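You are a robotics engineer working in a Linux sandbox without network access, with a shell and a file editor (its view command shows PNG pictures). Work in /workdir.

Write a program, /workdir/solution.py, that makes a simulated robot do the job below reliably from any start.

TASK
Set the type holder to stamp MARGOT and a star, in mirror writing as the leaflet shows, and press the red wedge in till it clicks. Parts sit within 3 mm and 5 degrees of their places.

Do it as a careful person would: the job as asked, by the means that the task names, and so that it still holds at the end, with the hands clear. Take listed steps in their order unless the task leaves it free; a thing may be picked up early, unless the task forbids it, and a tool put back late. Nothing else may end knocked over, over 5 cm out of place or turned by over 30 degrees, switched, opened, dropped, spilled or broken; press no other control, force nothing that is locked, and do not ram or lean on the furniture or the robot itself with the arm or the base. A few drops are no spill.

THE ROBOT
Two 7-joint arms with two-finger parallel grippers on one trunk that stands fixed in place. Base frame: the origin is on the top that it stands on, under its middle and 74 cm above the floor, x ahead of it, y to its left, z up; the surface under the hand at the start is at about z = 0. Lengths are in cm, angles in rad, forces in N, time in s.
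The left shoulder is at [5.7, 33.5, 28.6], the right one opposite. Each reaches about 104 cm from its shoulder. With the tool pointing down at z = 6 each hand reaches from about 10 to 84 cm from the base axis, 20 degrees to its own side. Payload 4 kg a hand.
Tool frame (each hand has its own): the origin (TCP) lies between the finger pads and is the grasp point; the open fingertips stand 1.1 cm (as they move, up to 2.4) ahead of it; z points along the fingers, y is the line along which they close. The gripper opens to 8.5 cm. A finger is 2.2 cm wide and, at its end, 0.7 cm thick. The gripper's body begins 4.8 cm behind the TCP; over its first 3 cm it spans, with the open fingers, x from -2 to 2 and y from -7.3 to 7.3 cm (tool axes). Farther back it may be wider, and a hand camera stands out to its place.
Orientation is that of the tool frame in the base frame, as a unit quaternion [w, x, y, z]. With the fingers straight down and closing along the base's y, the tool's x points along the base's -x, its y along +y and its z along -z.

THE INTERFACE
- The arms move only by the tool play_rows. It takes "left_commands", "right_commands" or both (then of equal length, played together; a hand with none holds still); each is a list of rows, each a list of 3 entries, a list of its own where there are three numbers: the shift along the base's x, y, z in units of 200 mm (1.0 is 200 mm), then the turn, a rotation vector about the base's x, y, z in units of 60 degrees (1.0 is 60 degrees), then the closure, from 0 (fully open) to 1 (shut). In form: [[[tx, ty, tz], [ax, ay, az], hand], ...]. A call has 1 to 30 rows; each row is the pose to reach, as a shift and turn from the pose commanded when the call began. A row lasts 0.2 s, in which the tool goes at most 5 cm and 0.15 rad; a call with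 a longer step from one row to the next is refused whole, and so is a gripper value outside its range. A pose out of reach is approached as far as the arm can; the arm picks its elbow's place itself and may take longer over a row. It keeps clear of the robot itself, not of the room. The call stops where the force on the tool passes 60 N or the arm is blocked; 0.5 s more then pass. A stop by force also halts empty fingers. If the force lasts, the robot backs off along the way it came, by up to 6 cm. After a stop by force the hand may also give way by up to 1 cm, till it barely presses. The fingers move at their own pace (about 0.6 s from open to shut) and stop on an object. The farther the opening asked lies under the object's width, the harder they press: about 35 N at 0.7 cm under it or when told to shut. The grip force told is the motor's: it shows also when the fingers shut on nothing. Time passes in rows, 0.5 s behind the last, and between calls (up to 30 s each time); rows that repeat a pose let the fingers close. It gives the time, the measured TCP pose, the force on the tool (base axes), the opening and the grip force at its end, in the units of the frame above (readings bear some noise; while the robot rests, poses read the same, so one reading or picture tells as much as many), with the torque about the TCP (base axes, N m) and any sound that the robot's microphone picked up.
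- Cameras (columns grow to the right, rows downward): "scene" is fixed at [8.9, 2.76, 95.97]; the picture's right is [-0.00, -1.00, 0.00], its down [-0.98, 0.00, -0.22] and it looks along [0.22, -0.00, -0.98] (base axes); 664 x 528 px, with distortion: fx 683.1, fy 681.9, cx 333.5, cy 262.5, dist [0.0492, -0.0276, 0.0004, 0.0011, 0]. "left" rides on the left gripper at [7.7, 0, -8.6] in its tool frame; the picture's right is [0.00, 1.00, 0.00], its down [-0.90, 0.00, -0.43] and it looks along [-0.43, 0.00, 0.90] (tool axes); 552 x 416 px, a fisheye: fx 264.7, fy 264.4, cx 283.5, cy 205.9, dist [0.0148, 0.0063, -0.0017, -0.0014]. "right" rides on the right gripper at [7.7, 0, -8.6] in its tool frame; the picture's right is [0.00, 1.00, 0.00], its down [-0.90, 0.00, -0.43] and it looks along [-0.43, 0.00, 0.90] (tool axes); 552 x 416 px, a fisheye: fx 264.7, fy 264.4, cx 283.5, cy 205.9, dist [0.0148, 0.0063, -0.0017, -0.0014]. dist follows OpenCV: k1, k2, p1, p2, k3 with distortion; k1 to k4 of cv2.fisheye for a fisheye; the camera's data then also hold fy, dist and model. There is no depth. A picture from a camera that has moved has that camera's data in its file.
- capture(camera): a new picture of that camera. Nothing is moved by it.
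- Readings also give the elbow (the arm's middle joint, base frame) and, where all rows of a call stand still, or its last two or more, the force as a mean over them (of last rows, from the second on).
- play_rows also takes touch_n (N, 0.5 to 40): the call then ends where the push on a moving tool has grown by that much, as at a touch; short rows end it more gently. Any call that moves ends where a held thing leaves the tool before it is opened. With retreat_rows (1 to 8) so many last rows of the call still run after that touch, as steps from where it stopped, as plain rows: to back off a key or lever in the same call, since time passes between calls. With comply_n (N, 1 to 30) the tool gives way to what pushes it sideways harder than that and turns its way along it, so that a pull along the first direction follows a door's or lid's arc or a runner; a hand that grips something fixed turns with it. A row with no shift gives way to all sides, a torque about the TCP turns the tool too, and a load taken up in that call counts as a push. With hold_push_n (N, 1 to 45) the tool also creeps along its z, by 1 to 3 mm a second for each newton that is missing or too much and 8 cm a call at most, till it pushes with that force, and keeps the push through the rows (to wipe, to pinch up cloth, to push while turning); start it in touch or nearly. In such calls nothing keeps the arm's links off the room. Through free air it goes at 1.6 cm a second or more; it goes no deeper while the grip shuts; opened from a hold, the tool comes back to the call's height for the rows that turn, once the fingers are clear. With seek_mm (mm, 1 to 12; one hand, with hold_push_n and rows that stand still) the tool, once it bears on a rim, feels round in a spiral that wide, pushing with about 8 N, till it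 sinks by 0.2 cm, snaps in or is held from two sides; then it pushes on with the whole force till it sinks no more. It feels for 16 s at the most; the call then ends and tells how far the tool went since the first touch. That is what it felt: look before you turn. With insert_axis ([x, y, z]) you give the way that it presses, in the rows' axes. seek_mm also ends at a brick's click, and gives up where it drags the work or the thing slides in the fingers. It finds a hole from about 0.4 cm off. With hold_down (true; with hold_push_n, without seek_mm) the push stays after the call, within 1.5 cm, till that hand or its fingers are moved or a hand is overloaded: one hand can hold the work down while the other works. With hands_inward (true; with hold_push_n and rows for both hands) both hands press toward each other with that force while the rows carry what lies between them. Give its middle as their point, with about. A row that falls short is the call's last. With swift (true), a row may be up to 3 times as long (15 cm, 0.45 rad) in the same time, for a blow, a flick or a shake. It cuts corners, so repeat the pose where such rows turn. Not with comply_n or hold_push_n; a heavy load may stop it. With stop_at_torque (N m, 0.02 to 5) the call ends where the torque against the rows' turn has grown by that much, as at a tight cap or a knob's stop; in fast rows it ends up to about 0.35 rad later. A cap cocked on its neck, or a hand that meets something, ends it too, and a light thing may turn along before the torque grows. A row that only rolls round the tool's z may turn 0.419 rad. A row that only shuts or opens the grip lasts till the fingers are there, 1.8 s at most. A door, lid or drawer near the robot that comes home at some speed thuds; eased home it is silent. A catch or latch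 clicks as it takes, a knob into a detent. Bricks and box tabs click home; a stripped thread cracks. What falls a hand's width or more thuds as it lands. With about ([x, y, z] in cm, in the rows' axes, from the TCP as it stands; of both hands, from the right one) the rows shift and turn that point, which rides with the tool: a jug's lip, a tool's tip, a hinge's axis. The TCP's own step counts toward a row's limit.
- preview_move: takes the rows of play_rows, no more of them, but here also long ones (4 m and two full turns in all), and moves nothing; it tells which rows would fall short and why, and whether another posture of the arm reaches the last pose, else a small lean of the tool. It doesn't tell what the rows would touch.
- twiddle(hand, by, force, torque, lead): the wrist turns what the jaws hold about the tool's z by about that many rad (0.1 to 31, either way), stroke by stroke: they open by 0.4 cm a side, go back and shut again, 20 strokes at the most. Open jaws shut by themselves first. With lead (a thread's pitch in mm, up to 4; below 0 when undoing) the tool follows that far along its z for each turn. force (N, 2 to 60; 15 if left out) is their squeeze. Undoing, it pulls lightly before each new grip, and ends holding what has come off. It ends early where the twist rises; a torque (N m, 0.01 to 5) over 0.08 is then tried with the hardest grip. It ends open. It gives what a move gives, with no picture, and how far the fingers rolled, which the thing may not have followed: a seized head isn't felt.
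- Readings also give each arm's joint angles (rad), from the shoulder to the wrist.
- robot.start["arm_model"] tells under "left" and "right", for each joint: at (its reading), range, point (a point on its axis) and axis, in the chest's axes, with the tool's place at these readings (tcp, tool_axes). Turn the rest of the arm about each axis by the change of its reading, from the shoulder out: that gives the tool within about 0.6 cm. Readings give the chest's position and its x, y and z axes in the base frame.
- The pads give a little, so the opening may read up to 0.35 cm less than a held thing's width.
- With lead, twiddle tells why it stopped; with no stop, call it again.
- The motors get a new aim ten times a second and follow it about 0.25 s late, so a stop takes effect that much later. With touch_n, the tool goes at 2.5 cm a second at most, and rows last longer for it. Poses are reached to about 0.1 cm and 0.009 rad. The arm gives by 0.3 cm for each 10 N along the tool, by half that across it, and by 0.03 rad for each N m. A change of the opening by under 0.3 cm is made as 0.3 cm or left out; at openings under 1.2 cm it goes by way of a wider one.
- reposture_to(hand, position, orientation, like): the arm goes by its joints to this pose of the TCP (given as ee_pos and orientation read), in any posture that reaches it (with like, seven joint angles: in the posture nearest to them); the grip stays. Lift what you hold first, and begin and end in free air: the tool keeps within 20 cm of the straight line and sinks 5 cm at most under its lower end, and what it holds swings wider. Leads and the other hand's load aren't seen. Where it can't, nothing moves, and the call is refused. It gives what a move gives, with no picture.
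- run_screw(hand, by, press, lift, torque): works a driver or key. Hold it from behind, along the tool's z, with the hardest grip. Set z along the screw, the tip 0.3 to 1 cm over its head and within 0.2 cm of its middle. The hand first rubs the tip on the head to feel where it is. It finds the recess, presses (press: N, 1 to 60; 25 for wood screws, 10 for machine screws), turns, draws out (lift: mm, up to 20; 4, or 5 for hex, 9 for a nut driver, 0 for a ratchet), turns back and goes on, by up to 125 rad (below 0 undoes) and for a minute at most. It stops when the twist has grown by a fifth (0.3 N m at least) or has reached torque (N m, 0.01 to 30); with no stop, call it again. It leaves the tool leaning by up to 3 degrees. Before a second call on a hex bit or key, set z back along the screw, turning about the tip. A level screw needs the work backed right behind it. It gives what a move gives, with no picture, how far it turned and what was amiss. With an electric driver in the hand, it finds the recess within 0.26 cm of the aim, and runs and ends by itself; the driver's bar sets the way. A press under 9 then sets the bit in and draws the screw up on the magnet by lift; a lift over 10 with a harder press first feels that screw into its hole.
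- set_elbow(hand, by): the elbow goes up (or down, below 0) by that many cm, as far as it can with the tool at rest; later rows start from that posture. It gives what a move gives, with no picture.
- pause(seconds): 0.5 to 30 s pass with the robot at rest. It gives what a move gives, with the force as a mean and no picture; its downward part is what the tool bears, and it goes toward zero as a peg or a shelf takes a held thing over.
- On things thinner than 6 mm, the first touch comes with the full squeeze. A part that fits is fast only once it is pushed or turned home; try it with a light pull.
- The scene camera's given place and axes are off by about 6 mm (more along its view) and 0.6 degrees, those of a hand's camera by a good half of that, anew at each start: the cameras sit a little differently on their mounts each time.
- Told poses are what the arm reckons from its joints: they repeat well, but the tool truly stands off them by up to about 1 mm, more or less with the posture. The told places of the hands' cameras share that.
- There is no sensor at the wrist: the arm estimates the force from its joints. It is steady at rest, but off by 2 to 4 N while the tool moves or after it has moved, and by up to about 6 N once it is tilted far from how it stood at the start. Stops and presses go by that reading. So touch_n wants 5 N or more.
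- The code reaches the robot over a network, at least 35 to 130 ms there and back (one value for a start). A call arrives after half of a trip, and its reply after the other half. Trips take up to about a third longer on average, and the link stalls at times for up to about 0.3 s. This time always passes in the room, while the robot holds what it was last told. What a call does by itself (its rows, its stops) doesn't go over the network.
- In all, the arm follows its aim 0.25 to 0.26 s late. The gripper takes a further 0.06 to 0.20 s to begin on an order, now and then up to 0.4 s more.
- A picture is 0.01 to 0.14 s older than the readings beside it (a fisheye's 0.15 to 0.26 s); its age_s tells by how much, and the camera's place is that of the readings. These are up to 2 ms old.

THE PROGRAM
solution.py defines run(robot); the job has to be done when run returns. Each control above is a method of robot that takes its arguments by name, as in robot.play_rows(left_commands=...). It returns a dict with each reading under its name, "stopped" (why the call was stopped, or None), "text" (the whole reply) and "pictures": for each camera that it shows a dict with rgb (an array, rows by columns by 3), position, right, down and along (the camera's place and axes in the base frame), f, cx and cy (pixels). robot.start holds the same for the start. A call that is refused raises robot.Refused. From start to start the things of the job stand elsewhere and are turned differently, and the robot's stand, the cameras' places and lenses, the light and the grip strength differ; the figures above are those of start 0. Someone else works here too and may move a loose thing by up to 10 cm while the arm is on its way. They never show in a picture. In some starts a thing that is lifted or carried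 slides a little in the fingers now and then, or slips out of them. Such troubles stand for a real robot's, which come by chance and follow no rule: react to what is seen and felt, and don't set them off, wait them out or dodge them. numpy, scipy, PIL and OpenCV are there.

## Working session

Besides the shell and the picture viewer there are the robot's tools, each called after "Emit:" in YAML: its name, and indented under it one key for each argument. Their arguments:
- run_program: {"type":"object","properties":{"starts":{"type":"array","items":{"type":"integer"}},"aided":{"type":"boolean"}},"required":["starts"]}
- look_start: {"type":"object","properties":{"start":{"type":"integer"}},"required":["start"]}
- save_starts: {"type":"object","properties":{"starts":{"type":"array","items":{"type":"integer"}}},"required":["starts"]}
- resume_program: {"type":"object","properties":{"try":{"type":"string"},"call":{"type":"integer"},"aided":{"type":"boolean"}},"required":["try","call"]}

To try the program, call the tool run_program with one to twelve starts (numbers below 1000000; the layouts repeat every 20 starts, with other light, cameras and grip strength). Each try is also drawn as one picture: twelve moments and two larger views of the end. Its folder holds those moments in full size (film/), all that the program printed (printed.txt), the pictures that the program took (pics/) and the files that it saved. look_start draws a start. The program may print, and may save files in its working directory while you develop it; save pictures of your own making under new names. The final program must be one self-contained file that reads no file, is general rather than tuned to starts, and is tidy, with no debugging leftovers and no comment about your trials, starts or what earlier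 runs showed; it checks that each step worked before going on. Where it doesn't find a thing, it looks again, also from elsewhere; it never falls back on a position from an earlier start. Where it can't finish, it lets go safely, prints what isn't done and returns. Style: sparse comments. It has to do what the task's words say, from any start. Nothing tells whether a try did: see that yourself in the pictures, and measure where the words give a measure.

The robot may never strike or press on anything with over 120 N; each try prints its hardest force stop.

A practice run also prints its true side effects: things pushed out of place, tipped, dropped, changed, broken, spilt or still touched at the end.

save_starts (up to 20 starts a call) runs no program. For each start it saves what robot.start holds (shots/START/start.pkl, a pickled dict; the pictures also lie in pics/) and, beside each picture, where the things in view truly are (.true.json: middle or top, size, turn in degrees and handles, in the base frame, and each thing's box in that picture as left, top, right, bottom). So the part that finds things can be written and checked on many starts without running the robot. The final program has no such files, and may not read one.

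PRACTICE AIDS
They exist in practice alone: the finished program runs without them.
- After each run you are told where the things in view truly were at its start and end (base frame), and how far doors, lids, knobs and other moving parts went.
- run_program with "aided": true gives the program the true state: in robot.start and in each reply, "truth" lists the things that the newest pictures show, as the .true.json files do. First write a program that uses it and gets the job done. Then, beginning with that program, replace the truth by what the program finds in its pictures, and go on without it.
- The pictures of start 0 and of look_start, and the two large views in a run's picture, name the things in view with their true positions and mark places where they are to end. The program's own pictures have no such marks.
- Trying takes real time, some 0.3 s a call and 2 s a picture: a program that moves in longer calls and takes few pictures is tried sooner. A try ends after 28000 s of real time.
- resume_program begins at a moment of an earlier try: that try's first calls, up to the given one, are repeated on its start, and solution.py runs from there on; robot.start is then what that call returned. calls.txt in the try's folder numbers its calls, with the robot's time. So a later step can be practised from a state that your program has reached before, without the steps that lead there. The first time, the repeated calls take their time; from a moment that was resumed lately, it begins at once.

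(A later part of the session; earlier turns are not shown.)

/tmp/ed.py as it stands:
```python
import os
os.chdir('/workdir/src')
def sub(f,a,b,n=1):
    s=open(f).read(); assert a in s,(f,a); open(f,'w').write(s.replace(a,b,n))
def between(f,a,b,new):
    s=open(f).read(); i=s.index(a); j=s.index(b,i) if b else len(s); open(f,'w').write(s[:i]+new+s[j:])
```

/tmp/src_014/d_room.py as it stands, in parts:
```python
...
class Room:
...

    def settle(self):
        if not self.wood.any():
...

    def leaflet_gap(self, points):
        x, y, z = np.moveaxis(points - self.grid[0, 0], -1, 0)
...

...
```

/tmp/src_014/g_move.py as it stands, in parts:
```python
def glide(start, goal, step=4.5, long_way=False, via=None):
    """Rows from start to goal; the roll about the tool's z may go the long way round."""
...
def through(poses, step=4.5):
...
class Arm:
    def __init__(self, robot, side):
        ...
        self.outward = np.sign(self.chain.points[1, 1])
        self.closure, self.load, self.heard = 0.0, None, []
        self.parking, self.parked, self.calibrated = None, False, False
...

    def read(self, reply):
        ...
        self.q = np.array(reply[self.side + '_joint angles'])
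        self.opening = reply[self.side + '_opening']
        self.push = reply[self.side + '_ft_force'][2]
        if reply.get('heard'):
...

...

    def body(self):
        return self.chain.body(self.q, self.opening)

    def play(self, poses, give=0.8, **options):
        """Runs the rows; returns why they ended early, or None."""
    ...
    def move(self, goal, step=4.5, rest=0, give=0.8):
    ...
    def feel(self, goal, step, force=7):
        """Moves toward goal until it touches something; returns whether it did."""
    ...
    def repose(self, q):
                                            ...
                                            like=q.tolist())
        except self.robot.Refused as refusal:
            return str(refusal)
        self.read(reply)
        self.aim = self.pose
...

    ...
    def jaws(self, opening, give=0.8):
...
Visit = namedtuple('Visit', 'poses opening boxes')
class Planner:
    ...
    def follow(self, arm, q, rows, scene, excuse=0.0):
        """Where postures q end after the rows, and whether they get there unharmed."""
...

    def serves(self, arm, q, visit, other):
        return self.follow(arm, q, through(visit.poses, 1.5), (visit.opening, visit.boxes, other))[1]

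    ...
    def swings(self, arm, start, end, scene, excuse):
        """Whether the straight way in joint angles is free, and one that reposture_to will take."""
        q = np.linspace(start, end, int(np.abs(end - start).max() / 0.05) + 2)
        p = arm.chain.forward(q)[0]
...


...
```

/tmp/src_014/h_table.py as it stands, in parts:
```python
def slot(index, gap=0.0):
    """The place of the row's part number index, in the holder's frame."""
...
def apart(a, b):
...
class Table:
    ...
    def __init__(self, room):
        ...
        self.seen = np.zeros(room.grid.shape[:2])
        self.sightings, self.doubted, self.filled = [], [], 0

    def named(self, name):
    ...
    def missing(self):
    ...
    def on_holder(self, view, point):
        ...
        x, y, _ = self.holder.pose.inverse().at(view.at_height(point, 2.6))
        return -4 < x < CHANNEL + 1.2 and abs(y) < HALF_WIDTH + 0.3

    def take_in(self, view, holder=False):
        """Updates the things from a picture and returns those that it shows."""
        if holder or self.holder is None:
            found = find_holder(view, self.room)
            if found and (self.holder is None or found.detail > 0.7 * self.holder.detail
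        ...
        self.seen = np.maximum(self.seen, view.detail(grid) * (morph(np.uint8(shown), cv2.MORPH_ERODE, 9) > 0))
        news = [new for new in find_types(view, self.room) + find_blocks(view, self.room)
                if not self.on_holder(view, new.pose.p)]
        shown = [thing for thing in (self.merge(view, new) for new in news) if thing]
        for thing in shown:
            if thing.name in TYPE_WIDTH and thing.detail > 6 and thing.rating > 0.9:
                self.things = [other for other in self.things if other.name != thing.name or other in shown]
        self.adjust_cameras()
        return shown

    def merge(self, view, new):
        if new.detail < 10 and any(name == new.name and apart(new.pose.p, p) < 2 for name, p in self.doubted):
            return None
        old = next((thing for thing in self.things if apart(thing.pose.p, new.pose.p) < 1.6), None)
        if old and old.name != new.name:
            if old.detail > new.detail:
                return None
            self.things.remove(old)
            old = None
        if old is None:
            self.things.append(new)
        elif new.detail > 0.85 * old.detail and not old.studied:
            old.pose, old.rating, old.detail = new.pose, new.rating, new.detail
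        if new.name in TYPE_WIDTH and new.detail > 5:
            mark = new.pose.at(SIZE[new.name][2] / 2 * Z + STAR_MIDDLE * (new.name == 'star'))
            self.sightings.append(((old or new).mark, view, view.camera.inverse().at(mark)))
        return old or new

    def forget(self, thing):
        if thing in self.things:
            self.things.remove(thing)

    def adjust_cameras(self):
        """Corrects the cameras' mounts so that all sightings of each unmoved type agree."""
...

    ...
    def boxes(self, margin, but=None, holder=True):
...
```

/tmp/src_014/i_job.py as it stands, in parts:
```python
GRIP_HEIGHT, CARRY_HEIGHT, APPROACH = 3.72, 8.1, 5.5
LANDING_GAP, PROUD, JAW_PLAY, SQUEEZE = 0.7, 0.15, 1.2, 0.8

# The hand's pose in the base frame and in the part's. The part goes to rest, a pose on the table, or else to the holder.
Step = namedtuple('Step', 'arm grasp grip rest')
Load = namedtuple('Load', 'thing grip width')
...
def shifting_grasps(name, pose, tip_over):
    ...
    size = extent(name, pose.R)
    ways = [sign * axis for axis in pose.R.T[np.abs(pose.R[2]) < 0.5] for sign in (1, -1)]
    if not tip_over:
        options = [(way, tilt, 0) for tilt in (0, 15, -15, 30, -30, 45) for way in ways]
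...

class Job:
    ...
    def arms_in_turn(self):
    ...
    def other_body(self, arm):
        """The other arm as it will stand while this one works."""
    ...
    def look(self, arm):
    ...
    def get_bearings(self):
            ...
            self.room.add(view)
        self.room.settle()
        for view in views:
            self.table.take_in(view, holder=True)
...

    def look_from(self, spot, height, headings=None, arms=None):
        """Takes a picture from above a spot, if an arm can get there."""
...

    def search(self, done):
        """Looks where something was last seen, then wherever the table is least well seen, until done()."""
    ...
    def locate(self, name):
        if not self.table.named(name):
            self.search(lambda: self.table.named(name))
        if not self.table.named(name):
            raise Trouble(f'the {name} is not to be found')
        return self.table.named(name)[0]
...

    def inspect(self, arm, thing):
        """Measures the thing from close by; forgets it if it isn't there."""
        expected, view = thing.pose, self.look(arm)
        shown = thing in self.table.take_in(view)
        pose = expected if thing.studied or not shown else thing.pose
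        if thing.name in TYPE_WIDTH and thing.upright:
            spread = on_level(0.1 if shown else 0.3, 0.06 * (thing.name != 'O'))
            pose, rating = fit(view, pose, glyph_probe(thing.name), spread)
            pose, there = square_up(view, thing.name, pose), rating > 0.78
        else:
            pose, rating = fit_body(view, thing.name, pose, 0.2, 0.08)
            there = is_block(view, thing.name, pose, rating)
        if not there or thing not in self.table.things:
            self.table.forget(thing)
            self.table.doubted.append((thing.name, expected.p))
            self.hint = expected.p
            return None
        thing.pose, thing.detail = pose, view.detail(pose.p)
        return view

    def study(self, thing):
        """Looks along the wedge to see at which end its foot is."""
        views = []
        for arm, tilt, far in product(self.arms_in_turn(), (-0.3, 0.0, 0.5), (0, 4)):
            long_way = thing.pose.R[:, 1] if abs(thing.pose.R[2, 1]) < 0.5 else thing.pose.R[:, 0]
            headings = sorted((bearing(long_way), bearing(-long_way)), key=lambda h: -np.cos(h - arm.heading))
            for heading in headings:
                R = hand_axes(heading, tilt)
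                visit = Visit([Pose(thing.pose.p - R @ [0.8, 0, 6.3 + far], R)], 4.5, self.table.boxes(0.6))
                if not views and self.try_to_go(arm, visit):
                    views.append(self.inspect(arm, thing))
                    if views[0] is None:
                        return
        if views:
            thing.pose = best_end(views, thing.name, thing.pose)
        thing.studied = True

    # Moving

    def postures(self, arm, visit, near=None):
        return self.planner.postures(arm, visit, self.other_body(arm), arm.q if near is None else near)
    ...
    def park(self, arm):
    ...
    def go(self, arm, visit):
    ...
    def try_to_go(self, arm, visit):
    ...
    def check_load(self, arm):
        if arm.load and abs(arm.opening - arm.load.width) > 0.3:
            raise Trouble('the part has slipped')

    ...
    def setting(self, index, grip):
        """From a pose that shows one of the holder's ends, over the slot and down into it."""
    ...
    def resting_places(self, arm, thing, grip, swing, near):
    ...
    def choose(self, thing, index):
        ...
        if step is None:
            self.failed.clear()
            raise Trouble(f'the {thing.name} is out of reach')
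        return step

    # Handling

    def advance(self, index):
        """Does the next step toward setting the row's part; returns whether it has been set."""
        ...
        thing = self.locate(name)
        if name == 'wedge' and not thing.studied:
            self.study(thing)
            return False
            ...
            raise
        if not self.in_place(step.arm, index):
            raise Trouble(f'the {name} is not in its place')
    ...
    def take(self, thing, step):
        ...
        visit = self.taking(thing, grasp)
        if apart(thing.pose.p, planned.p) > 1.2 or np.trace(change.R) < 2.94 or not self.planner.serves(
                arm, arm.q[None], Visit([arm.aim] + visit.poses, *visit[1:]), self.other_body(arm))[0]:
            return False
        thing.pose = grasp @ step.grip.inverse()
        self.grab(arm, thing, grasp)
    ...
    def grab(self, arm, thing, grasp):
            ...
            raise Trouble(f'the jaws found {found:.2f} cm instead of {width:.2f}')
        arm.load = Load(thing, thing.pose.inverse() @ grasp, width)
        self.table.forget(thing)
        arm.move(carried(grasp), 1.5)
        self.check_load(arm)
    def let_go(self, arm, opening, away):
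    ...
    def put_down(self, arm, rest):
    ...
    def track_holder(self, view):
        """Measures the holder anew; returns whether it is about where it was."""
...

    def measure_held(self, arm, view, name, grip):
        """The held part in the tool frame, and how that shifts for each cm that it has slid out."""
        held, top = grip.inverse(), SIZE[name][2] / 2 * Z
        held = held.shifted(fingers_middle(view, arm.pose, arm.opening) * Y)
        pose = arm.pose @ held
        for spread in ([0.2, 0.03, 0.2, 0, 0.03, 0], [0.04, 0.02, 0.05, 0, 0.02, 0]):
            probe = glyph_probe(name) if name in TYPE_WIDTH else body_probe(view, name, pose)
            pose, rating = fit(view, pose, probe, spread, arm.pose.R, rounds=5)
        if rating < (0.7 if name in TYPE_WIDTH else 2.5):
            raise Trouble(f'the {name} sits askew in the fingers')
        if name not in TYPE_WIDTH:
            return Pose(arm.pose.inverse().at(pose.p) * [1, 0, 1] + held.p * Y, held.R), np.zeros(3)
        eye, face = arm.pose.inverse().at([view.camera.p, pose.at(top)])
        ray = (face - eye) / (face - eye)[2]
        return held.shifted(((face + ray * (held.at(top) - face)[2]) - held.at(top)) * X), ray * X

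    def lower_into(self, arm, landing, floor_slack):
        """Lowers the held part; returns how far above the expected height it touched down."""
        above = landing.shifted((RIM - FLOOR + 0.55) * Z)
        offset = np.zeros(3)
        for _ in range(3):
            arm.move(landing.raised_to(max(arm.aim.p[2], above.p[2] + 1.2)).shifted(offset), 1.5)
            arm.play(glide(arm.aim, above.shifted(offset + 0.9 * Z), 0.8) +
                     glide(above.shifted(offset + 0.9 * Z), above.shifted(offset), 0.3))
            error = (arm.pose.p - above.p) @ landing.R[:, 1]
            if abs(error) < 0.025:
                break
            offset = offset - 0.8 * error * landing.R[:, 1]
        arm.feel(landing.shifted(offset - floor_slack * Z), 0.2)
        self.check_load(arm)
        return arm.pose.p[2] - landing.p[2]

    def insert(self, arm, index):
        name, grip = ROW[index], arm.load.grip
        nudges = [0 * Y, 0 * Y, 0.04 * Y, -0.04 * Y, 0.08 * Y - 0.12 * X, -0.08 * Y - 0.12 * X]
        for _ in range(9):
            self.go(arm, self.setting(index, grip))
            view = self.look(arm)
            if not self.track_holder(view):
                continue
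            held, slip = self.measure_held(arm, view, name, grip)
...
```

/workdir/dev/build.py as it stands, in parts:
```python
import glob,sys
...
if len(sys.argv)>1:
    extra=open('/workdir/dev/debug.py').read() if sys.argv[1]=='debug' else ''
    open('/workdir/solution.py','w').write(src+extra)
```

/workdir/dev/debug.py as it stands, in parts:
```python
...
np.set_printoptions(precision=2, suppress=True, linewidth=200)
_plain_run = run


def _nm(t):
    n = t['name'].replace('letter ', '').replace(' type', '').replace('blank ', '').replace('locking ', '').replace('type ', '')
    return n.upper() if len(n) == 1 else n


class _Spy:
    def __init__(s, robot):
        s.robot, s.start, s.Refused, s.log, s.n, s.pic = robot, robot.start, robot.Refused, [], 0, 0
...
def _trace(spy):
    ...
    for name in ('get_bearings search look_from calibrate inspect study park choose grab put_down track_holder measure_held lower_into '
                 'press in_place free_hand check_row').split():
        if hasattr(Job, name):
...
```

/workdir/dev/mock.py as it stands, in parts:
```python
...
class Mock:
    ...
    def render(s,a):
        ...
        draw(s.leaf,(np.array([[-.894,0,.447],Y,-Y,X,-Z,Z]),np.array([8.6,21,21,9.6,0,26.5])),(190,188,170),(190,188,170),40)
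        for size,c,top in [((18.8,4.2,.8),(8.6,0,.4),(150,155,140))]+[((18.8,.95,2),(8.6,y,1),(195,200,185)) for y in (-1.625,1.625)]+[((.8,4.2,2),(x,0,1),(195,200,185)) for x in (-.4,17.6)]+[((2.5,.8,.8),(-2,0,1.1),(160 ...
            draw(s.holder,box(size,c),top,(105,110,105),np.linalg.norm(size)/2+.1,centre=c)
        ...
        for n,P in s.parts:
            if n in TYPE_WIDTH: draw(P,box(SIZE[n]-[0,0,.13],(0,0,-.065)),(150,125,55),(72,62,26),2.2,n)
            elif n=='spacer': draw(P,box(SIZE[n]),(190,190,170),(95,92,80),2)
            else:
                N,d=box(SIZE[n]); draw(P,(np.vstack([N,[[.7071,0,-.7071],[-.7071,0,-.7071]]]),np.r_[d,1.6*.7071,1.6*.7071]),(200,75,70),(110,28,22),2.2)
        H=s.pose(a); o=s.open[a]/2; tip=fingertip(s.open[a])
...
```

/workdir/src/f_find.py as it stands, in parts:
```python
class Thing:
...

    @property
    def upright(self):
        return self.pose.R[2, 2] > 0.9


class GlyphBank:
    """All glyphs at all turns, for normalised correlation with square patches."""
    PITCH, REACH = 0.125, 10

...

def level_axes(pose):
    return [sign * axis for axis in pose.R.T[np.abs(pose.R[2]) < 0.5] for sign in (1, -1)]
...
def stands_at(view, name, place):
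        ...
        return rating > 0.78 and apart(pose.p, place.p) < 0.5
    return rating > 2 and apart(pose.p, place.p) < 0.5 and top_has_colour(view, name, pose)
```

```bash
cd /workdir/dev && cat > /tmp/e2.py <<'EOF'
exec(open('/tmp/ed.py').read())
sub('f_find.py','return rating > 2 and apart','return rating > 4.5 and apart')
# room
between('d_room.py','    def settle(self):','    def leaflet_gap','''    def find_walls(self):
        if not self.wood.any():
            raise Trouble('the table is not to be seen')
        x, y, _ = self.grid[self.wood].T
        self.right, self.back = y.min() - self.WALL_GAP, x.max() + self.WALL_GAP

    def find_leaflets(self):
        blocked = ~self.free & (self.votes <= 0) & (self.grid[..., 1] > self.right + self.WALL_GAP + 2)
        blocked = np.logical_or.accumulate(morph(blocked.astype(np.uint8), cv2.MORPH_OPEN, 9) > 0, 0)
        self.gaps = (ndimage.distance_transform_edt(~blocked) - ndimage.distance_transform_edt(blocked)) * self.PITCH

''')
# move
sub('g_move.py',"self.closure, self.load, self.heard = 0.0, None, []","self.closure, self.load, self.heard, self.refused = 0.0, None, [], []")
sub('g_move.py',"""        self.opening = reply[self.side + '_opening']
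""","""        self.opening, self.squeeze = reply[self.side + '_opening'], reply[self.side + '_finger_force']
""")
sub('g_move.py',"""    def body(self):
        return self.chain.body""","""    @property
    def holds(self):
        return abs(self.opening - self.load.width) < 0.3 and self.squeeze > 8

    def body(self):
        return self.chain.body""")
sub('g_move.py',"""        except self.robot.Refused as refusal:
""","""        except self.robot.Refused as refusal:
            self.refused.append(np.r_[self.q, q])
""")
sub('g_move.py',"""    def serves(self, arm, q, visit, other):
        return self.follow(arm, q, through(visit.poses, 1.5), (visit.opening, visit.boxes, other))[1]""","""    def serves(self, arm, q, visit, other, excuse=0.0):
        return self.follow(arm, q, through(visit.poses, 1.5), (visit.opening, visit.boxes, other), excuse)[1]""")
sub('g_move.py',"""        q = np.linspace(start, end, int(""","""        if any(np.abs(np.r_[start, end] - pair).max() < 0.3 for pair in arm.refused):
            return False
        q = np.linspace(start, end, int(""")
# table
sub('h_table.py',"""        self.sightings, self.doubted, self.filled = [], [], 0
""","""        self.sightings, self.doubted = [], []
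        self.filled, self.heading, self.lost = 0, None, None
""")
sub('h_table.py',"""        return -4 < x < CHANNEL + 1.2 and abs(y) < HALF_WIDTH + 0.3
""","""        on_handle = np.abs(self.holder.pose.inverse().at(view.at_height(point, 1.3))[:2] + [6, 0]) < [5.5, 1.3]
        return -4 < x < CHANNEL + 1.2 and abs(y) < HALF_WIDTH + 0.3 or on_handle.all()
""")
sub('h_table.py',"found = find_holder(view, self.room)","found = find_holder(view, self.room, self.heading)")
sub('h_table.py',"find_blocks(view, self.room)","find_blocks(view, self.room, self.lost)")
between('h_table.py',"        for thing in shown:\n            if thing.name in TYPE_WIDTH","    def forget",'''        for thing in shown:
            if thing.readable and thing.detail > 6 and thing.rating > 0.9:
                self.things = [other for other in self.things if other.name != thing.name or other in shown]
        self.adjust_cameras()
        return shown

    def merge(self, view, new):
        if new.detail < 10 and any(name == new.name and apart(new.pose.p, p) < 2 for name, p in self.doubted):
            return None
        old = next((thing for thing in self.things if apart(thing.pose.p, new.pose.p) < 1.6), None)
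        if old and (old.name, old.readable) != (new.name, new.readable):
            other_type = old.readable and new.name in TYPE_WIDTH and not new.readable and new.name != old.name
            if other_type or old.detail > new.detail * (1.5 if new.readable else 0.99):
                return None
            self.things.remove(old)
            old = None
        if old is None:
            self.things.append(new)
        elif new.detail > 0.85 * old.detail and not old.studied:
            old.pose, old.rating, old.detail = new.pose, new.rating, new.detail
        if new.readable and new.detail > 5:
            mark = new.pose.at(SIZE[new.name][2] / 2 * Z + STAR_MIDDLE * (new.name == 'star'))
            self.sightings.append(((old or new).mark, view, view.camera.inverse().at(mark)))
        return old or new

''')
sub('f_find.py',"""        return self.pose.R[2, 2] > 0.9
""","""        return self.pose.R[2, 2] > 0.9

    @property
    def readable(self):
        return self.upright and self.name in TYPE_WIDTH
""")
EOF
python3 /tmp/e2.py && python3 build.py
```

```text
(no output)
```

```bash
cd /workdir/dev && cat > /tmp/e3.py <<'EOF'
exec(open('/tmp/ed.py').read())
sub('h_table.py',"""            other_type = old.readable and new.name in TYPE_WIDTH and not new.readable and new.name != old.name
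            if other_type or old.detail > new.detail * (1.5 if new.readable else 0.99):
""","""            bare_brass = new.name in TYPE_WIDTH and not new.readable
            if old.detail > new.detail or bare_brass and old.readable and old.name != new.name:
""")
J='i_job.py'
sub(J,"    ways = [sign * axis for axis in pose.R.T[np.abs(pose.R[2]) < 0.5] for sign in (1, -1)]\n","    ways = level_axes(pose)\n")
sub(J,"        self.room.settle()\n","        self.room.find_walls()\n        self.room.find_leaflets()\n")
between(J,"    def look_from(","    def search(",'''    def go_above(self, spot, height, headings=None, arms=None):
        """Brings a hand's camera above a spot; returns the arm that got there, if any."""
        for arm in arms or self.arms_in_turn():
            for heading in headings or arm.heading + np.pi / 4 * np.array([0, 1, -1, 2, -2, 4]):
                R = hand_axes(heading)
                visit = Visit([Pose(np.array([*spot[:2], height]) - R @ [7.7, 0, -8.6], R)], 3.4, self.table.boxes(1))
                if self.try_to_go(arm, visit):
                    return arm
        return None

    def look_from(self, spot, height, headings=None, arms=None):
        arm = self.go_above(spot, height, headings, arms)
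        if arm:
            view = self.look(arm)
            self.room.add(view)
            self.room.find_leaflets()
            self.table.take_in(view, holder=True)
        return arm

''')
sub(J,"""        if not self.table.named(name):
            self.search(lambda: self.table.named(name))
""","""        if not self.table.named(name):
            self.table.lost = name
            self.search(lambda: self.table.named(name))
""")
between(J,"    def inspect(","    # Moving",'''    def inspect(self, arm, thing):
        """Measures the thing from close by; forgets it if it isn't there."""
        expected, view = thing.pose, self.look(arm)
        shown = not thing.studied and thing in self.table.take_in(view)
        if thing.readable:
            spread = on_level(0.1 if shown else 0.3, 0.06 * (thing.name != 'O'))
            pose, rating = fit(view, thing.pose, glyph_probe(thing.name), spread)
            pose, there = square_up(view, thing.name, pose), rating > 0.78
        else:
            pose, rating = fit_body(view, thing.name, thing.pose, 0.2, 0.08)
            there = is_block(view, thing.name, pose, rating)
        if not there or thing not in self.table.things:
            self.table.doubt(thing)
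            self.hint = expected.p
            return False
        if thing.name == 'wedge':
            pose = best_end(view, pose, 0.33 * thing.studied)
            thing.studied |= abs(pose.R[2, 2]) > 0.9
        thing.pose, thing.detail = pose, view.detail(pose.p)
        return True

    def study(self, thing):
        """Finds out where a lying wedge has its foot, or a tumbled type its face."""
        arm = next(filter(None, (self.go_above(thing.pose.p, height) for height in (17, 21, 25))), None)
        if arm and not self.inspect(arm, thing):
            return
        if thing.name in TYPE_WIDTH:
            thing.pose = self.find_face(thing.name, thing.pose)
        thing.studied = True

    def find_face(self, name, pose):
        """Looks at a tumbled type from around; if no side is its face, it stands on that."""
        first = bearing(level_axes(pose)[0]) + np.pi / 4
        for way in first + np.pi / 2 * np.array([0, 2, 1, 3]):
            headings = sorted((way + np.pi / 2, way - np.pi / 2), key=lambda h: -np.cos(h - self.arm.heading))
            arm = self.go_above(pose.p + 14 * turn(way * Z) @ X, 16, headings)
            found = arm and read_side(self.look(arm), name, pose)
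            if found:
                return found
        return pose

''')
sub(J,"        if arm.load and abs(arm.opening - arm.load.width) > 0.3:\n","        if arm.load and not arm.holds:\n")
sub(J,"""            self.failed.clear()
""","""            self.failed.clear()
            if thing.detail < 10:
                self.table.doubt(thing)
                self.hint = thing.pose.p
""")
sub(J,"        if name == 'wedge' and not thing.studied:\n","        if name != 'spacer' and not thing.upright and not thing.studied:\n")
between(J,"        if apart(thing.pose.p, planned.p) > 1.2 or","        thing.pose = grasp @",'''        moved = apart(thing.pose.p, planned.p)
        if moved > 1.2 or np.trace(change.R) < 2.94:
            return False
        if not self.planner.serves(arm, arm.q[None], Visit([arm.aim] + visit.poses, *visit[1:]),
                                   self.other_body(arm), -0.08)[0]:
            if moved > 0.15:
                return False
            raise Blocked('there is no room for the grasp')
''')
sub(J,"""        arm.load = Load(thing, thing.pose.inverse() @ grasp, width)
        self.table.forget(thing)
""","""        if thing.name == 'wedge' and thing.upright:
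            thing.pose = fit_gripped(self.look(arm), thing.pose, arm.pose, grasp)
        arm.load = Load(thing, thing.pose.inverse() @ grasp, width)
        self.table.forget(thing)
""")
between(J,"    def measure_held(",None,'''    def measure_held(self, arm, view, name, grip):
        """The held part in the tool frame, and how that shifts for each cm that it has slid out."""
        held, top = grip.inverse(), SIZE[name][2] / 2 * Z
        held = held.shifted(fingers_middle(view, arm.pose, arm.opening) * Y)
        if name not in TYPE_WIDTH:
            return held, np.zeros(3)
        pose = arm.pose @ held
        for spread in ([0.2, 0.03, 0.2, 0, 0.03, 0], [0.04, 0.02, 0.05, 0, 0.02, 0]):
            pose, rating = fit(view, pose, glyph_probe(name), spread, arm.pose.R, rounds=5)
        if rating < 0.7:
            raise Trouble(f'the {name} sits askew in the fingers')
        eye, face = arm.pose.inverse().at([view.camera.p, pose.at(top)])
        ray = (face - eye) / (face - eye)[2]
        return held.shifted(((face + ray * (held.at(top) - face)[2]) - held.at(top)) * X), ray * X

    def lower_into(self, arm, landing, play):
        """Lowers the held part, within play along and across; returns how far above the landing it touched down."""
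        above = landing.shifted((RIM - FLOOR + 0.55) * Z)
        offset = np.zeros(3)
        for _ in range(3):
            arm.move(landing.raised_to(max(arm.aim.p[2], above.p[2] + 1.2)).shifted(offset), 1.5)
            arm.play(glide(arm.aim, above.shifted(offset + 0.9 * Z), 0.8) +
                     glide(above.shifted(offset + 0.9 * Z), above.shifted(offset), 0.3))
            error = (arm.pose.p - above.p) @ landing.R[:, :2]
            if np.all(np.abs(error) < play):
                break
            offset = offset - 0.8 * landing.R[:, :2] @ (error * (np.abs(error) > 0.5 * np.array(play)))
        self.check_load(arm)
        arm.feel(landing.shifted(offset - 0.7 * Z), 0.2)
        self.check_load(arm)
        return arm.pose.p[2] - landing.p[2]

    def insert(self, arm, index):
        name, grip = ROW[index], arm.load.grip
        nudges = list(WEDGE_NUDGES if name == 'wedge' else NUDGES)
        for _ in range(9):
            self.go(arm, self.setting(index, grip))
            view = self.look(arm)
            if not self.track_holder(view):
                continue
            held, slip = self.measure_held(arm, view, name, grip)
            place = self.table.holder.pose @ slot(index, LANDING_GAP)
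            landing = place.shifted(place.R @ [*nudges.pop(0), 0]) @ held.inverse()
            arm.heard.clear()
            high = self.lower_into(arm, landing, (0.06, 0.04) if name == 'wedge' else (0.3, 0.025))
            if name == 'wedge' and high < 1.8 and self.press(arm, landing):
                break
            if name != 'wedge' and high < 0.8:
                self.close_up(arm, index, held.shifted(slip * max(high, 0)))
                break
            arm.move(arm.aim.raised_to(CARRY_HEIGHT), 1.5)
            if not nudges:
                raise Blocked(f'the {name} does not go into the holder')
        else:
            raise Trouble('the holder does not stay put')
        self.let_go(arm, SIZE[name][1] + 0.9, arm.aim.raised_to(9.5))

    def close_up(self, arm, index, held):
        """Slides the held part along the channel up to the row; the last one takes out the row's slack."""
        holder = self.table.holder.pose
        home = holder @ slot(index, -0.15 if ROW[index + 1] == 'wedge' else -0.03) @ held.inverse()
        start = arm.aim.shifted(0.12 * Z)
        way = ((home.p - arm.pose.p) @ holder.R[:, 0]) * holder.R[:, 0]
        arm.play([start] + glide(start, start.shifted(way), 0.2))

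    def press(self, arm, landing):
        """Pushes the wedge harder step by step while it sinks, then eases off; returns whether it clicked."""
        def under(depth):
            return Pose(arm.aim.p * [1, 1, 0] + (arm.pose.p[2] - depth) * Z, arm.aim.R)

        for depth in (0.9, 1.1, 1.4, 1.7, 2.0):
            arm.play(glide(arm.aim, under(depth), 0.25), give=2.5)
            if arm.clicked or arm.push > 40 or arm.pose.p[2] > landing.p[2] + 0.8:
                break
        arm.move(under(0.15), 0.3)
        return arm.clicked

    def in_place(self, index):
        """Whether the part shows in its slot, from where the hand is or else from above."""
        holder = self.table.holder
        for height in (None, 18, 23):
            arm = self.go_above(holder.pose.at(slot(index).p), height) if height else self.arm
            if arm:
                view = self.look(arm)
                pose, rating, _ = fit_holder(view, holder.pose, 0.1)
                if rating > 3.5:
                    holder.pose = pose
                if stands_at(view, ROW[index], holder.pose @ slot(index)):
                    return True
        return False

    def free_hand(self):
        arm = self.arm
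        if arm.load and arm.holds:
            thing, grip, _ = arm.load
            self.put_down(arm, next(self.resting_places(arm, thing, grip, np.eye(3), arm.q), thing.pose))
        elif arm.load:
            arm.load, self.hint = None, arm.pose.p
            arm.jaws(3.4)
            arm.move(arm.aim.raised_to(CARRY_HEIGHT))

    def set_part(self, index):
        troubles = 0
        for _ in range(40):
            try:
                self.free_hand()
                if self.advance(index):
                    return
            except Trouble as error:
                print(f'{ROW[index]}: {error}')
                troubles += 1
                if troubles == 7:
                    break
        raise Trouble(f'the {ROW[index]} could not be set')

    def do(self):
        self.get_bearings()
        self.search(lambda: not self.table.missing())
        for index in range(len(ROW)):
            self.set_part(index)
            self.table.count_in()

    def finish(self):
        with suppress(Trouble, self.robot.Refused):
            self.free_hand()
        with suppress(Trouble, self.robot.Refused):
            self.park(self.arm)


def run(robot):
    job = Job(robot)
    try:
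        job.do()
        print('The row is set and the wedge has clicked.')
    except (Trouble, robot.Refused) as error:
        print(f'Not set: {", ".join(ROW[job.table.filled:])} ({error}).')
    job.finish()
''')
sub(J,"        if not self.in_place(step.arm, index):","        if not self.in_place(index):")
sub(J,"""LANDING_GAP, PROUD, JAW_PLAY, SQUEEZE = 0.7, 0.15, 1.2, 0.8
""","""LANDING_GAP, PROUD, JAW_PLAY, SQUEEZE = 0.7, 0.15, 1.2, 0.8
NUDGES = [(0, 0), (0, 0), (0, 0.04), (0, -0.04), (0.12, 0.08), (0.12, -0.08)]
WEDGE_NUDGES = [(0, 0), (0, 0), (0.17, 0), (-0.17, 0), (0, 0.12), (0, -0.12)]
""")
sub('g_move.py',"""    def body(self):
        return self.chain.body""","""    @property
    def clicked(self):
        return 'snap' in ' '.join(self.heard).split('pop')[-1]

    def body(self):
        return self.chain.body""")
sub('h_table.py',"""    def adjust_cameras(self):""","""    def doubt(self, thing):
        self.forget(thing)
        self.doubted.append((thing.name, thing.pose.p))

    def count_in(self):
        self.filled, self.heading, self.lost = self.filled + 1, bearing(self.holder.pose.R[:, 0]), None

    def adjust_cameras(self):""")
sub('f_find.py',"def level_axes(pose):",'''def fit_gripped(view, pose, hand, grasp):
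    """The standing wedge's pose in closed jaws, as if the hand were at the grasp."""
    pose = hand @ grasp.inverse() @ pose
    found, _ = Likeness(view, 'wedge', pose).fit(pose, [0.2, 0.05, 0, 0, 0, 0], hand.R)
    return grasp @ hand.inverse() @ pose.shifted(((found.p - pose.p) @ hand.R[:, 0]) * hand.R[:, 0])


def level_axes(pose):''')
EOF
python3 /tmp/e3.py && python3 build.py && cat t14.py | head -30; grep -n "0.12 \* X" /tmp/src_014/i_job.py
```

```text
from ds import *
ims=[]
want={'014_start100':[5,30,36],'014_start101':[5,31,37,38],'014_start103':[35,36],'014_start106':[6,37,46],'014_start108':[35,41],'014_start111':[8],'014_start114':[41,44],'014_start104':[83]}
for r in want:
    P=pics(load(r))
    for i in want[r]:
        p=P[i]; a=p['side']; R=p['reply']; w,x,y,z=R[a+'_orientation']; H=Pose(np.array(R[a+'_ee_pos']),Rotation.from_quat([x,y,z,w]).as_matrix())
        v=view(p); im,M=crop(v,H.at([0,0,2.6]),3.2,266)
        t=min((t for t in R['truth'] if nm(t) in SIZE),key=lambda t:np.linalg.norm(np.array(t['centre'])-H.at([0,0,2.6])))
        L=H.inverse().at(t['centre'])
        ims.append(label(im,f'{r[-3:]} p{i} {nm(t)} {L.round(2)} t{t["tilt"]}'))
sheet(ims,6)
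444:        nudges = [0 * Y, 0 * Y, 0.04 * Y, -0.04 * Y, 0.08 * Y - 0.12 * X, -0.08 * Y - 0.12 * X]
```

```bash
cd /workdir/dev && cat > /tmp/e4.py <<'EOF'
exec(open('/tmp/ed.py').read())
J='i_job.py'
between('f_find.py','def fit_gripped(','def level_axes','''def fit_gripped(view, pose, hand):
    """The middle of the wedge that still stands on the table between the closed jaws."""
    return Likeness(view, 'wedge', pose).fit(pose, [0.2, 0.1, 0, 0, 0, 0], hand.R)[0].p


''')
sub(J,"""        if thing.name == 'wedge' and thing.upright:
            thing.pose = fit_gripped(self.look(arm), thing.pose, arm.pose, grasp)
        arm.load = Load(thing, thing.pose.inverse() @ grasp, width)
""","""        held = grasp.inverse() @ thing.pose
        if thing.name == 'wedge' and thing.upright:
            seen = arm.pose.inverse().at(fit_gripped(self.look(arm), thing.pose, arm.pose))
            held = held.shifted(np.clip(seen - held.p, -0.3, 0.3) * X)
        arm.load = Load(thing, held.inverse(), width)
""")
sub(J,"(0.12, 0.08), (0.12, -0.08)]","(0.3, 0.08), (0.3, -0.08)]")
EOF
python3 /tmp/e4.py && python3 build.py && cat > t27.py <<'EOF'
from ds import *
for r,i,p in allpics('014*'):
    a=p['side']; R=p['reply']
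    if R[a+'_finger_force']<10: continue
    H=hand(p); t=min((t for t in R['truth'] if nm(t) in SIZE),key=lambda t:np.linalg.norm(np.array(t['centre'])-H.at([0,0,2.6])))
    if nm(t)!='wedge': continue
    B=hand_balls(R[a+'_opening']); v=View(p,np.zeros(6),np.c_[H.at(B[:,:3]),B[:,3]])
    L=H.inverse().at(t['centre']); out=[]
    for dx in (-.15,0,.15):
        P=H@Pose(L+dx*X,np.diag([-1.,1,-1])); lk=Likeness(v,'wedge',P)
        out.append(H.inverse().at(fit_gripped(v,P,H))[0]-L[0])
    print(r[-3:],i,L.round(2),t['tilt'],np.round(out,2),lk.border.sum())
EOF
python3 t27.py
```

```text
100 36 [0.28 0.04 2.64] 0 [-0.03 -0.02 -0.02] 299
101 37 [-0.15 -0.07  2.61] 180 [0.34 0.31 0.26] 297
101 38 [-0.09 -0.06  2.58] 180 [0.3  0.21 0.22] 285
104 75 [ 0.16 -0.08  2.56] 0 [-0.03 -0.01 -0.  ] 292
104 76 [ 0.1  -0.14  2.56] 0 [-0.02  0.01  0.02] 308
104 77 [ 0.06 -0.13  2.59] 0 [0.03 0.06 0.07] 301
104 78 [ 0.12 -0.14  2.56] 0 [-0.01  0.01  0.03] 309
104 79 [ 0.1  -0.04  2.53] 0 [0.01 0.03 0.04] 273
104 80 [ 0.07 -0.03  2.53] 0 [0.02 0.04 0.06] 263
104 83 [-0.05 -0.1   2.59] 0 [-0.08 -0.06 -0.03] 296
106 46 [0.06 0.02 2.56] 0 [0.23 0.21 0.21] 267
108 41 [-0.07  0.11  3.01] 0 [-0.14 -0.07 -0.07] 310
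114 41 [0.12 0.03 2.53] 0 [-0.09 -0.07 -0.06] 275
114 42 [ 0.07 -0.02  2.62] 1 [-0.1  -0.07 -0.05] 274
114 43 [0.14 0.06 2.54] 1 [-0.1  -0.08 -0.07] 280
114 44 [0.1  0.04 2.57] 0 [-0.12 -0.09 -0.08] 275
```

```bash
cd /workdir/dev && python3 - <<'EOF'
s=open('mock.py').read()
a="N,d=box(SIZE[n]); draw(P,(np.vstack([N,[[.7071,0,-.7071],[-.7071,0,-.7071]]]),np.r_[d,1.6*.7071,1.6*.7071]),(200,75,70),(110,28,22),2.2)"
b="F=faces_of('wedge'); N=unit(np.cross(F[:,1]-F[:,0],F[:,2]-F[:,1])); draw(P,(N,np.sum(N*F[:,0],1)),(200,75,70),(110,28,22),2.2)"
assert a in s; s=s.replace(a,b)
s=s.replace("(150,125,55),(72,62,26)","(170,135,45),(92,72,22)")
open('mock.py','w').write(s)
s=open('debug.py').read()
s=s.replace("_plain_run = run\n","""_plain_run = run
_file = open('trace.txt', 'w')
_print = print


def print(*a):
    _print(*a, file=_file, flush=True)
    if isinstance(a[0], str) and not a[0].startswith(' '):
        _print(*[str(x)[:300 if 'Traceback' not in a[0] else 3000] for x in a])
""")
s=s.replace("'press in_place free_hand check_row').split()","'press in_place find_face').split()")
open('debug.py','w').write(s)
EOF
cat all.sh; (timeout 500 python3 mock.py 0 1 > /tmp/m0.txt 2>&1 &  timeout 500 python3 mock.py 2 3 --slip 0.3 > /tmp/m1.txt 2>&1; wait); tail -n 25 /tmp/m0.txt; tail -n 40 /tmp/m1.txt
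```

```text
#!/bin/bash
# all.sh [mock options]
cd /workdir/dev; python3 build.py
python3 mock.py 0 2 4 6 8 10 12 14 16 18 "$@" > /tmp/ma.txt 2>&1 &
python3 mock.py 1 3 5 7 9 11 13 15 17 19 "$@" > /tmp/mb.txt 2>&1; wait
cat /tmp/ma.txt /tmp/mb.txt | grep -v -E '^(=== |The row is set)' | cut -c1-200
=== start 0
The row is set and the wedge has clicked.
RESULT 0 OK clock 250 calls 180 pics 39 reposes 0 cpu 29 hits 0
=== start 1
The row is set and the wedge has clicked.
RESULT 1 OK clock 329 calls 198 pics 40 reposes 8 cpu 31 hits 0
=== start 2
spacer: the spacer is not in its place
   [mock 50] slip: spacer at [ 30.1 -11.7   1.1] up [0. 0. 1.]
spacer: the part has slipped
spacer: the spacer is not in its place
spacer: the spacer is not to be found
spacer: the spacer is not to be found
spacer: the spacer is not to be found
spacer: the spacer is not to be found
Not set: spacer, star, T, O, G, R, A, M, spacer, wedge (the spacer could not be set).
RESULT 2 FAIL [('star', array([ 26.02, -11.6 ,  -0.8 ]), array([-0.82, -0.82,  1.  ])), ('T', array([15.52, -8.1 , -0.8 ]), array([1., 1., 1.]))] False clock 406 calls 274 pics 104 reposes 7 cpu 86 hits 0
=== start 3
spacer: the spacer is not in its place
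   [mock 43] slip: spacer at [31.8 -3.4  3.1] up [0. 0. 1.]
spacer: the part has slipped
spacer: the spacer is not to be found
spacer: the spacer is not to be found
spacer: the spacer is not to be found
spacer: the spacer is not to be found
spacer: the spacer is not to be found
Not set: spacer, star, T, O, G, R, A, M, spacer, wedge (the spacer could not be set).
RESULT 3 FAIL [('star', array([-22.92,  -0.04,  -0.8 ]), array([-0.8, -0.8,  1. ])), ('T', array([ 23.13, -20.79,  -0.8 ]), array([-0.45, -0.45,  1.  ]))] False clock 949 calls 413 pics 149 reposes 49 cpu 124 hits 0
```

```bash
cd /workdir/dev && sed -i 's/(195,200,185)/(160,164,152)/g; s/(8.6,0,.4),(150,155,140)/(8.6,0,.4),(135,138,126)/; s/(190,190,170),(95,92,80)/(200,200,180),(105,102,90)/' mock.py; (timeout 550 python3 mock.py 4 5 6 --slip 0.25 > /tmp/m0.txt 2>&1 &  timeout 550 python3 mock.py 2 3 7 --slip 0.25 > /tmp/m1.txt 2>&1; wait); cat /tmp/m0.txt /tmp/m1.txt | cut -c1-180
```

```text
=== start 4
   [mock 135] slip: G at [ 20.6 -11.    3.3] up [ 0. -0.  1.]
G: the part has slipped
G: the G is not to be found
G: the G is not to be found
G: the G is not to be found
G: the G is not to be found
G: the G is not to be found
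G: the G is not to be found
Not set: G, R, A, M, spacer, wedge (the G could not be set).
RESULT 4 FAIL [('G', array([1.98, 1.62, 1.2 ]), array([1., 1., 1.])), ('R', array([ 8.38,  9.33, -0.8 ]), array([0.07, 0.07, 1.  ]))] False clock 945 calls 486 pics 173 reposes 45 
=== start 5
   [mock 57] slip: T at [21.7 -0.7  1.3] up [-0.  0.  1.]
T: the part has slipped
wedge: the part has slipped
wedge: the wedge is not to be found
wedge: the wedge is not to be found
wedge: the wedge is not to be found
wedge: the wedge is not to be found
wedge: the wedge is not to be found
wedge: the wedge is not to be found
Not set: wedge (the wedge could not be set).
RESULT 5 FAIL [('wedge', array([1.6 , 2.03, 1.2 ]), array([ 0.94, -0.94, -1.  ]))] False clock 1291 calls 639 pics 219 reposes 35 cpu 187 hits 0
=== start 6
   [mock 109] slip: G at [ 23.6 -10.2   3.1] up [ 0. -1. -0.]
G: the held thing left the tool
G: the G is not to be found
G: the G is not to be found
G: the G is not to be found
G: the G is not to be found
G: the G is not to be found
G: the G is not to be found
Not set: G, R, A, M, spacer, wedge (the G could not be set).
RESULT 6 FAIL [('G', array([0.36, 0.36, 1.05]), array([ 0.62,  0.  , -0.  ])), ('R', array([-7.62, 22.27, -0.8 ]), array([-0.22, -0.22,  1.  ]))] False clock 823 calls 456 pics 163
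=== start 2
   [mock 56] slip: T at [34.4  5.   3.1] up [-0.  1. -0.]
T: the held thing left the tool
T: the T is not to be found
T: the T is not to be found
T: the T is not to be found
T: the T is not to be found
T: the T is not to be found
T: the T is not to be found
Not set: T, O, G, R, A, M, spacer, wedge (the T could not be set).
RESULT 2 FAIL [('T', array([ 0.11, -0.59,  1.05]), array([-0.89,  0.  , -0.  ])), ('O', array([-2.38, -5.5 , -0.8 ]), array([0.56, 0.56, 1.  ]))] False clock 517 calls 325 pics 138
=== start 3
   [mock 86] slip: T at [31.5 -4.5  3.1] up [0. 1. 0.]
T: the part has slipped
T: the T is not to be found
T: the T is not to be found
T: the T is not to be found
T: the T is not to be found
T: the T is not to be found
T: the T is not to be found
Not set: T, O, G, R, A, M, spacer, wedge (the T could not be set).
RESULT 3 FAIL [('T', array([ 2.8 , -1.23,  1.05]), array([1., 0., 0.])), ('O', array([-16.62,   6.48,  -0.8 ]), array([-0.36, -0.36,  1.  ]))] False clock 940 calls 457 pics 165 re
=== start 7
   [mock 56] slip: T at [25.4 13.1  1.3] up [ 0. -0.  1.]
T: the part has slipped
R: the part has slipped
R: the R is not to be found
R: the R is not to be found
R: the R is not to be found
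R: the R is not to be found
R: the R is not to be found
R: the R is not to be found
Not set: R, A, M, spacer, wedge (the R could not be set).
RESULT 7 FAIL [('R', array([-0.89, -1.68,  1.2 ]), array([1., 1., 1.])), ('A', array([12.29, 10.18, -0.8 ]), array([-0.29, -0.29,  1.  ]))] False clock 618 calls 382 pics 145 repos
```

```bash
cd /workdir/dev && python3 build.py debug
```

```text
(no output)
```

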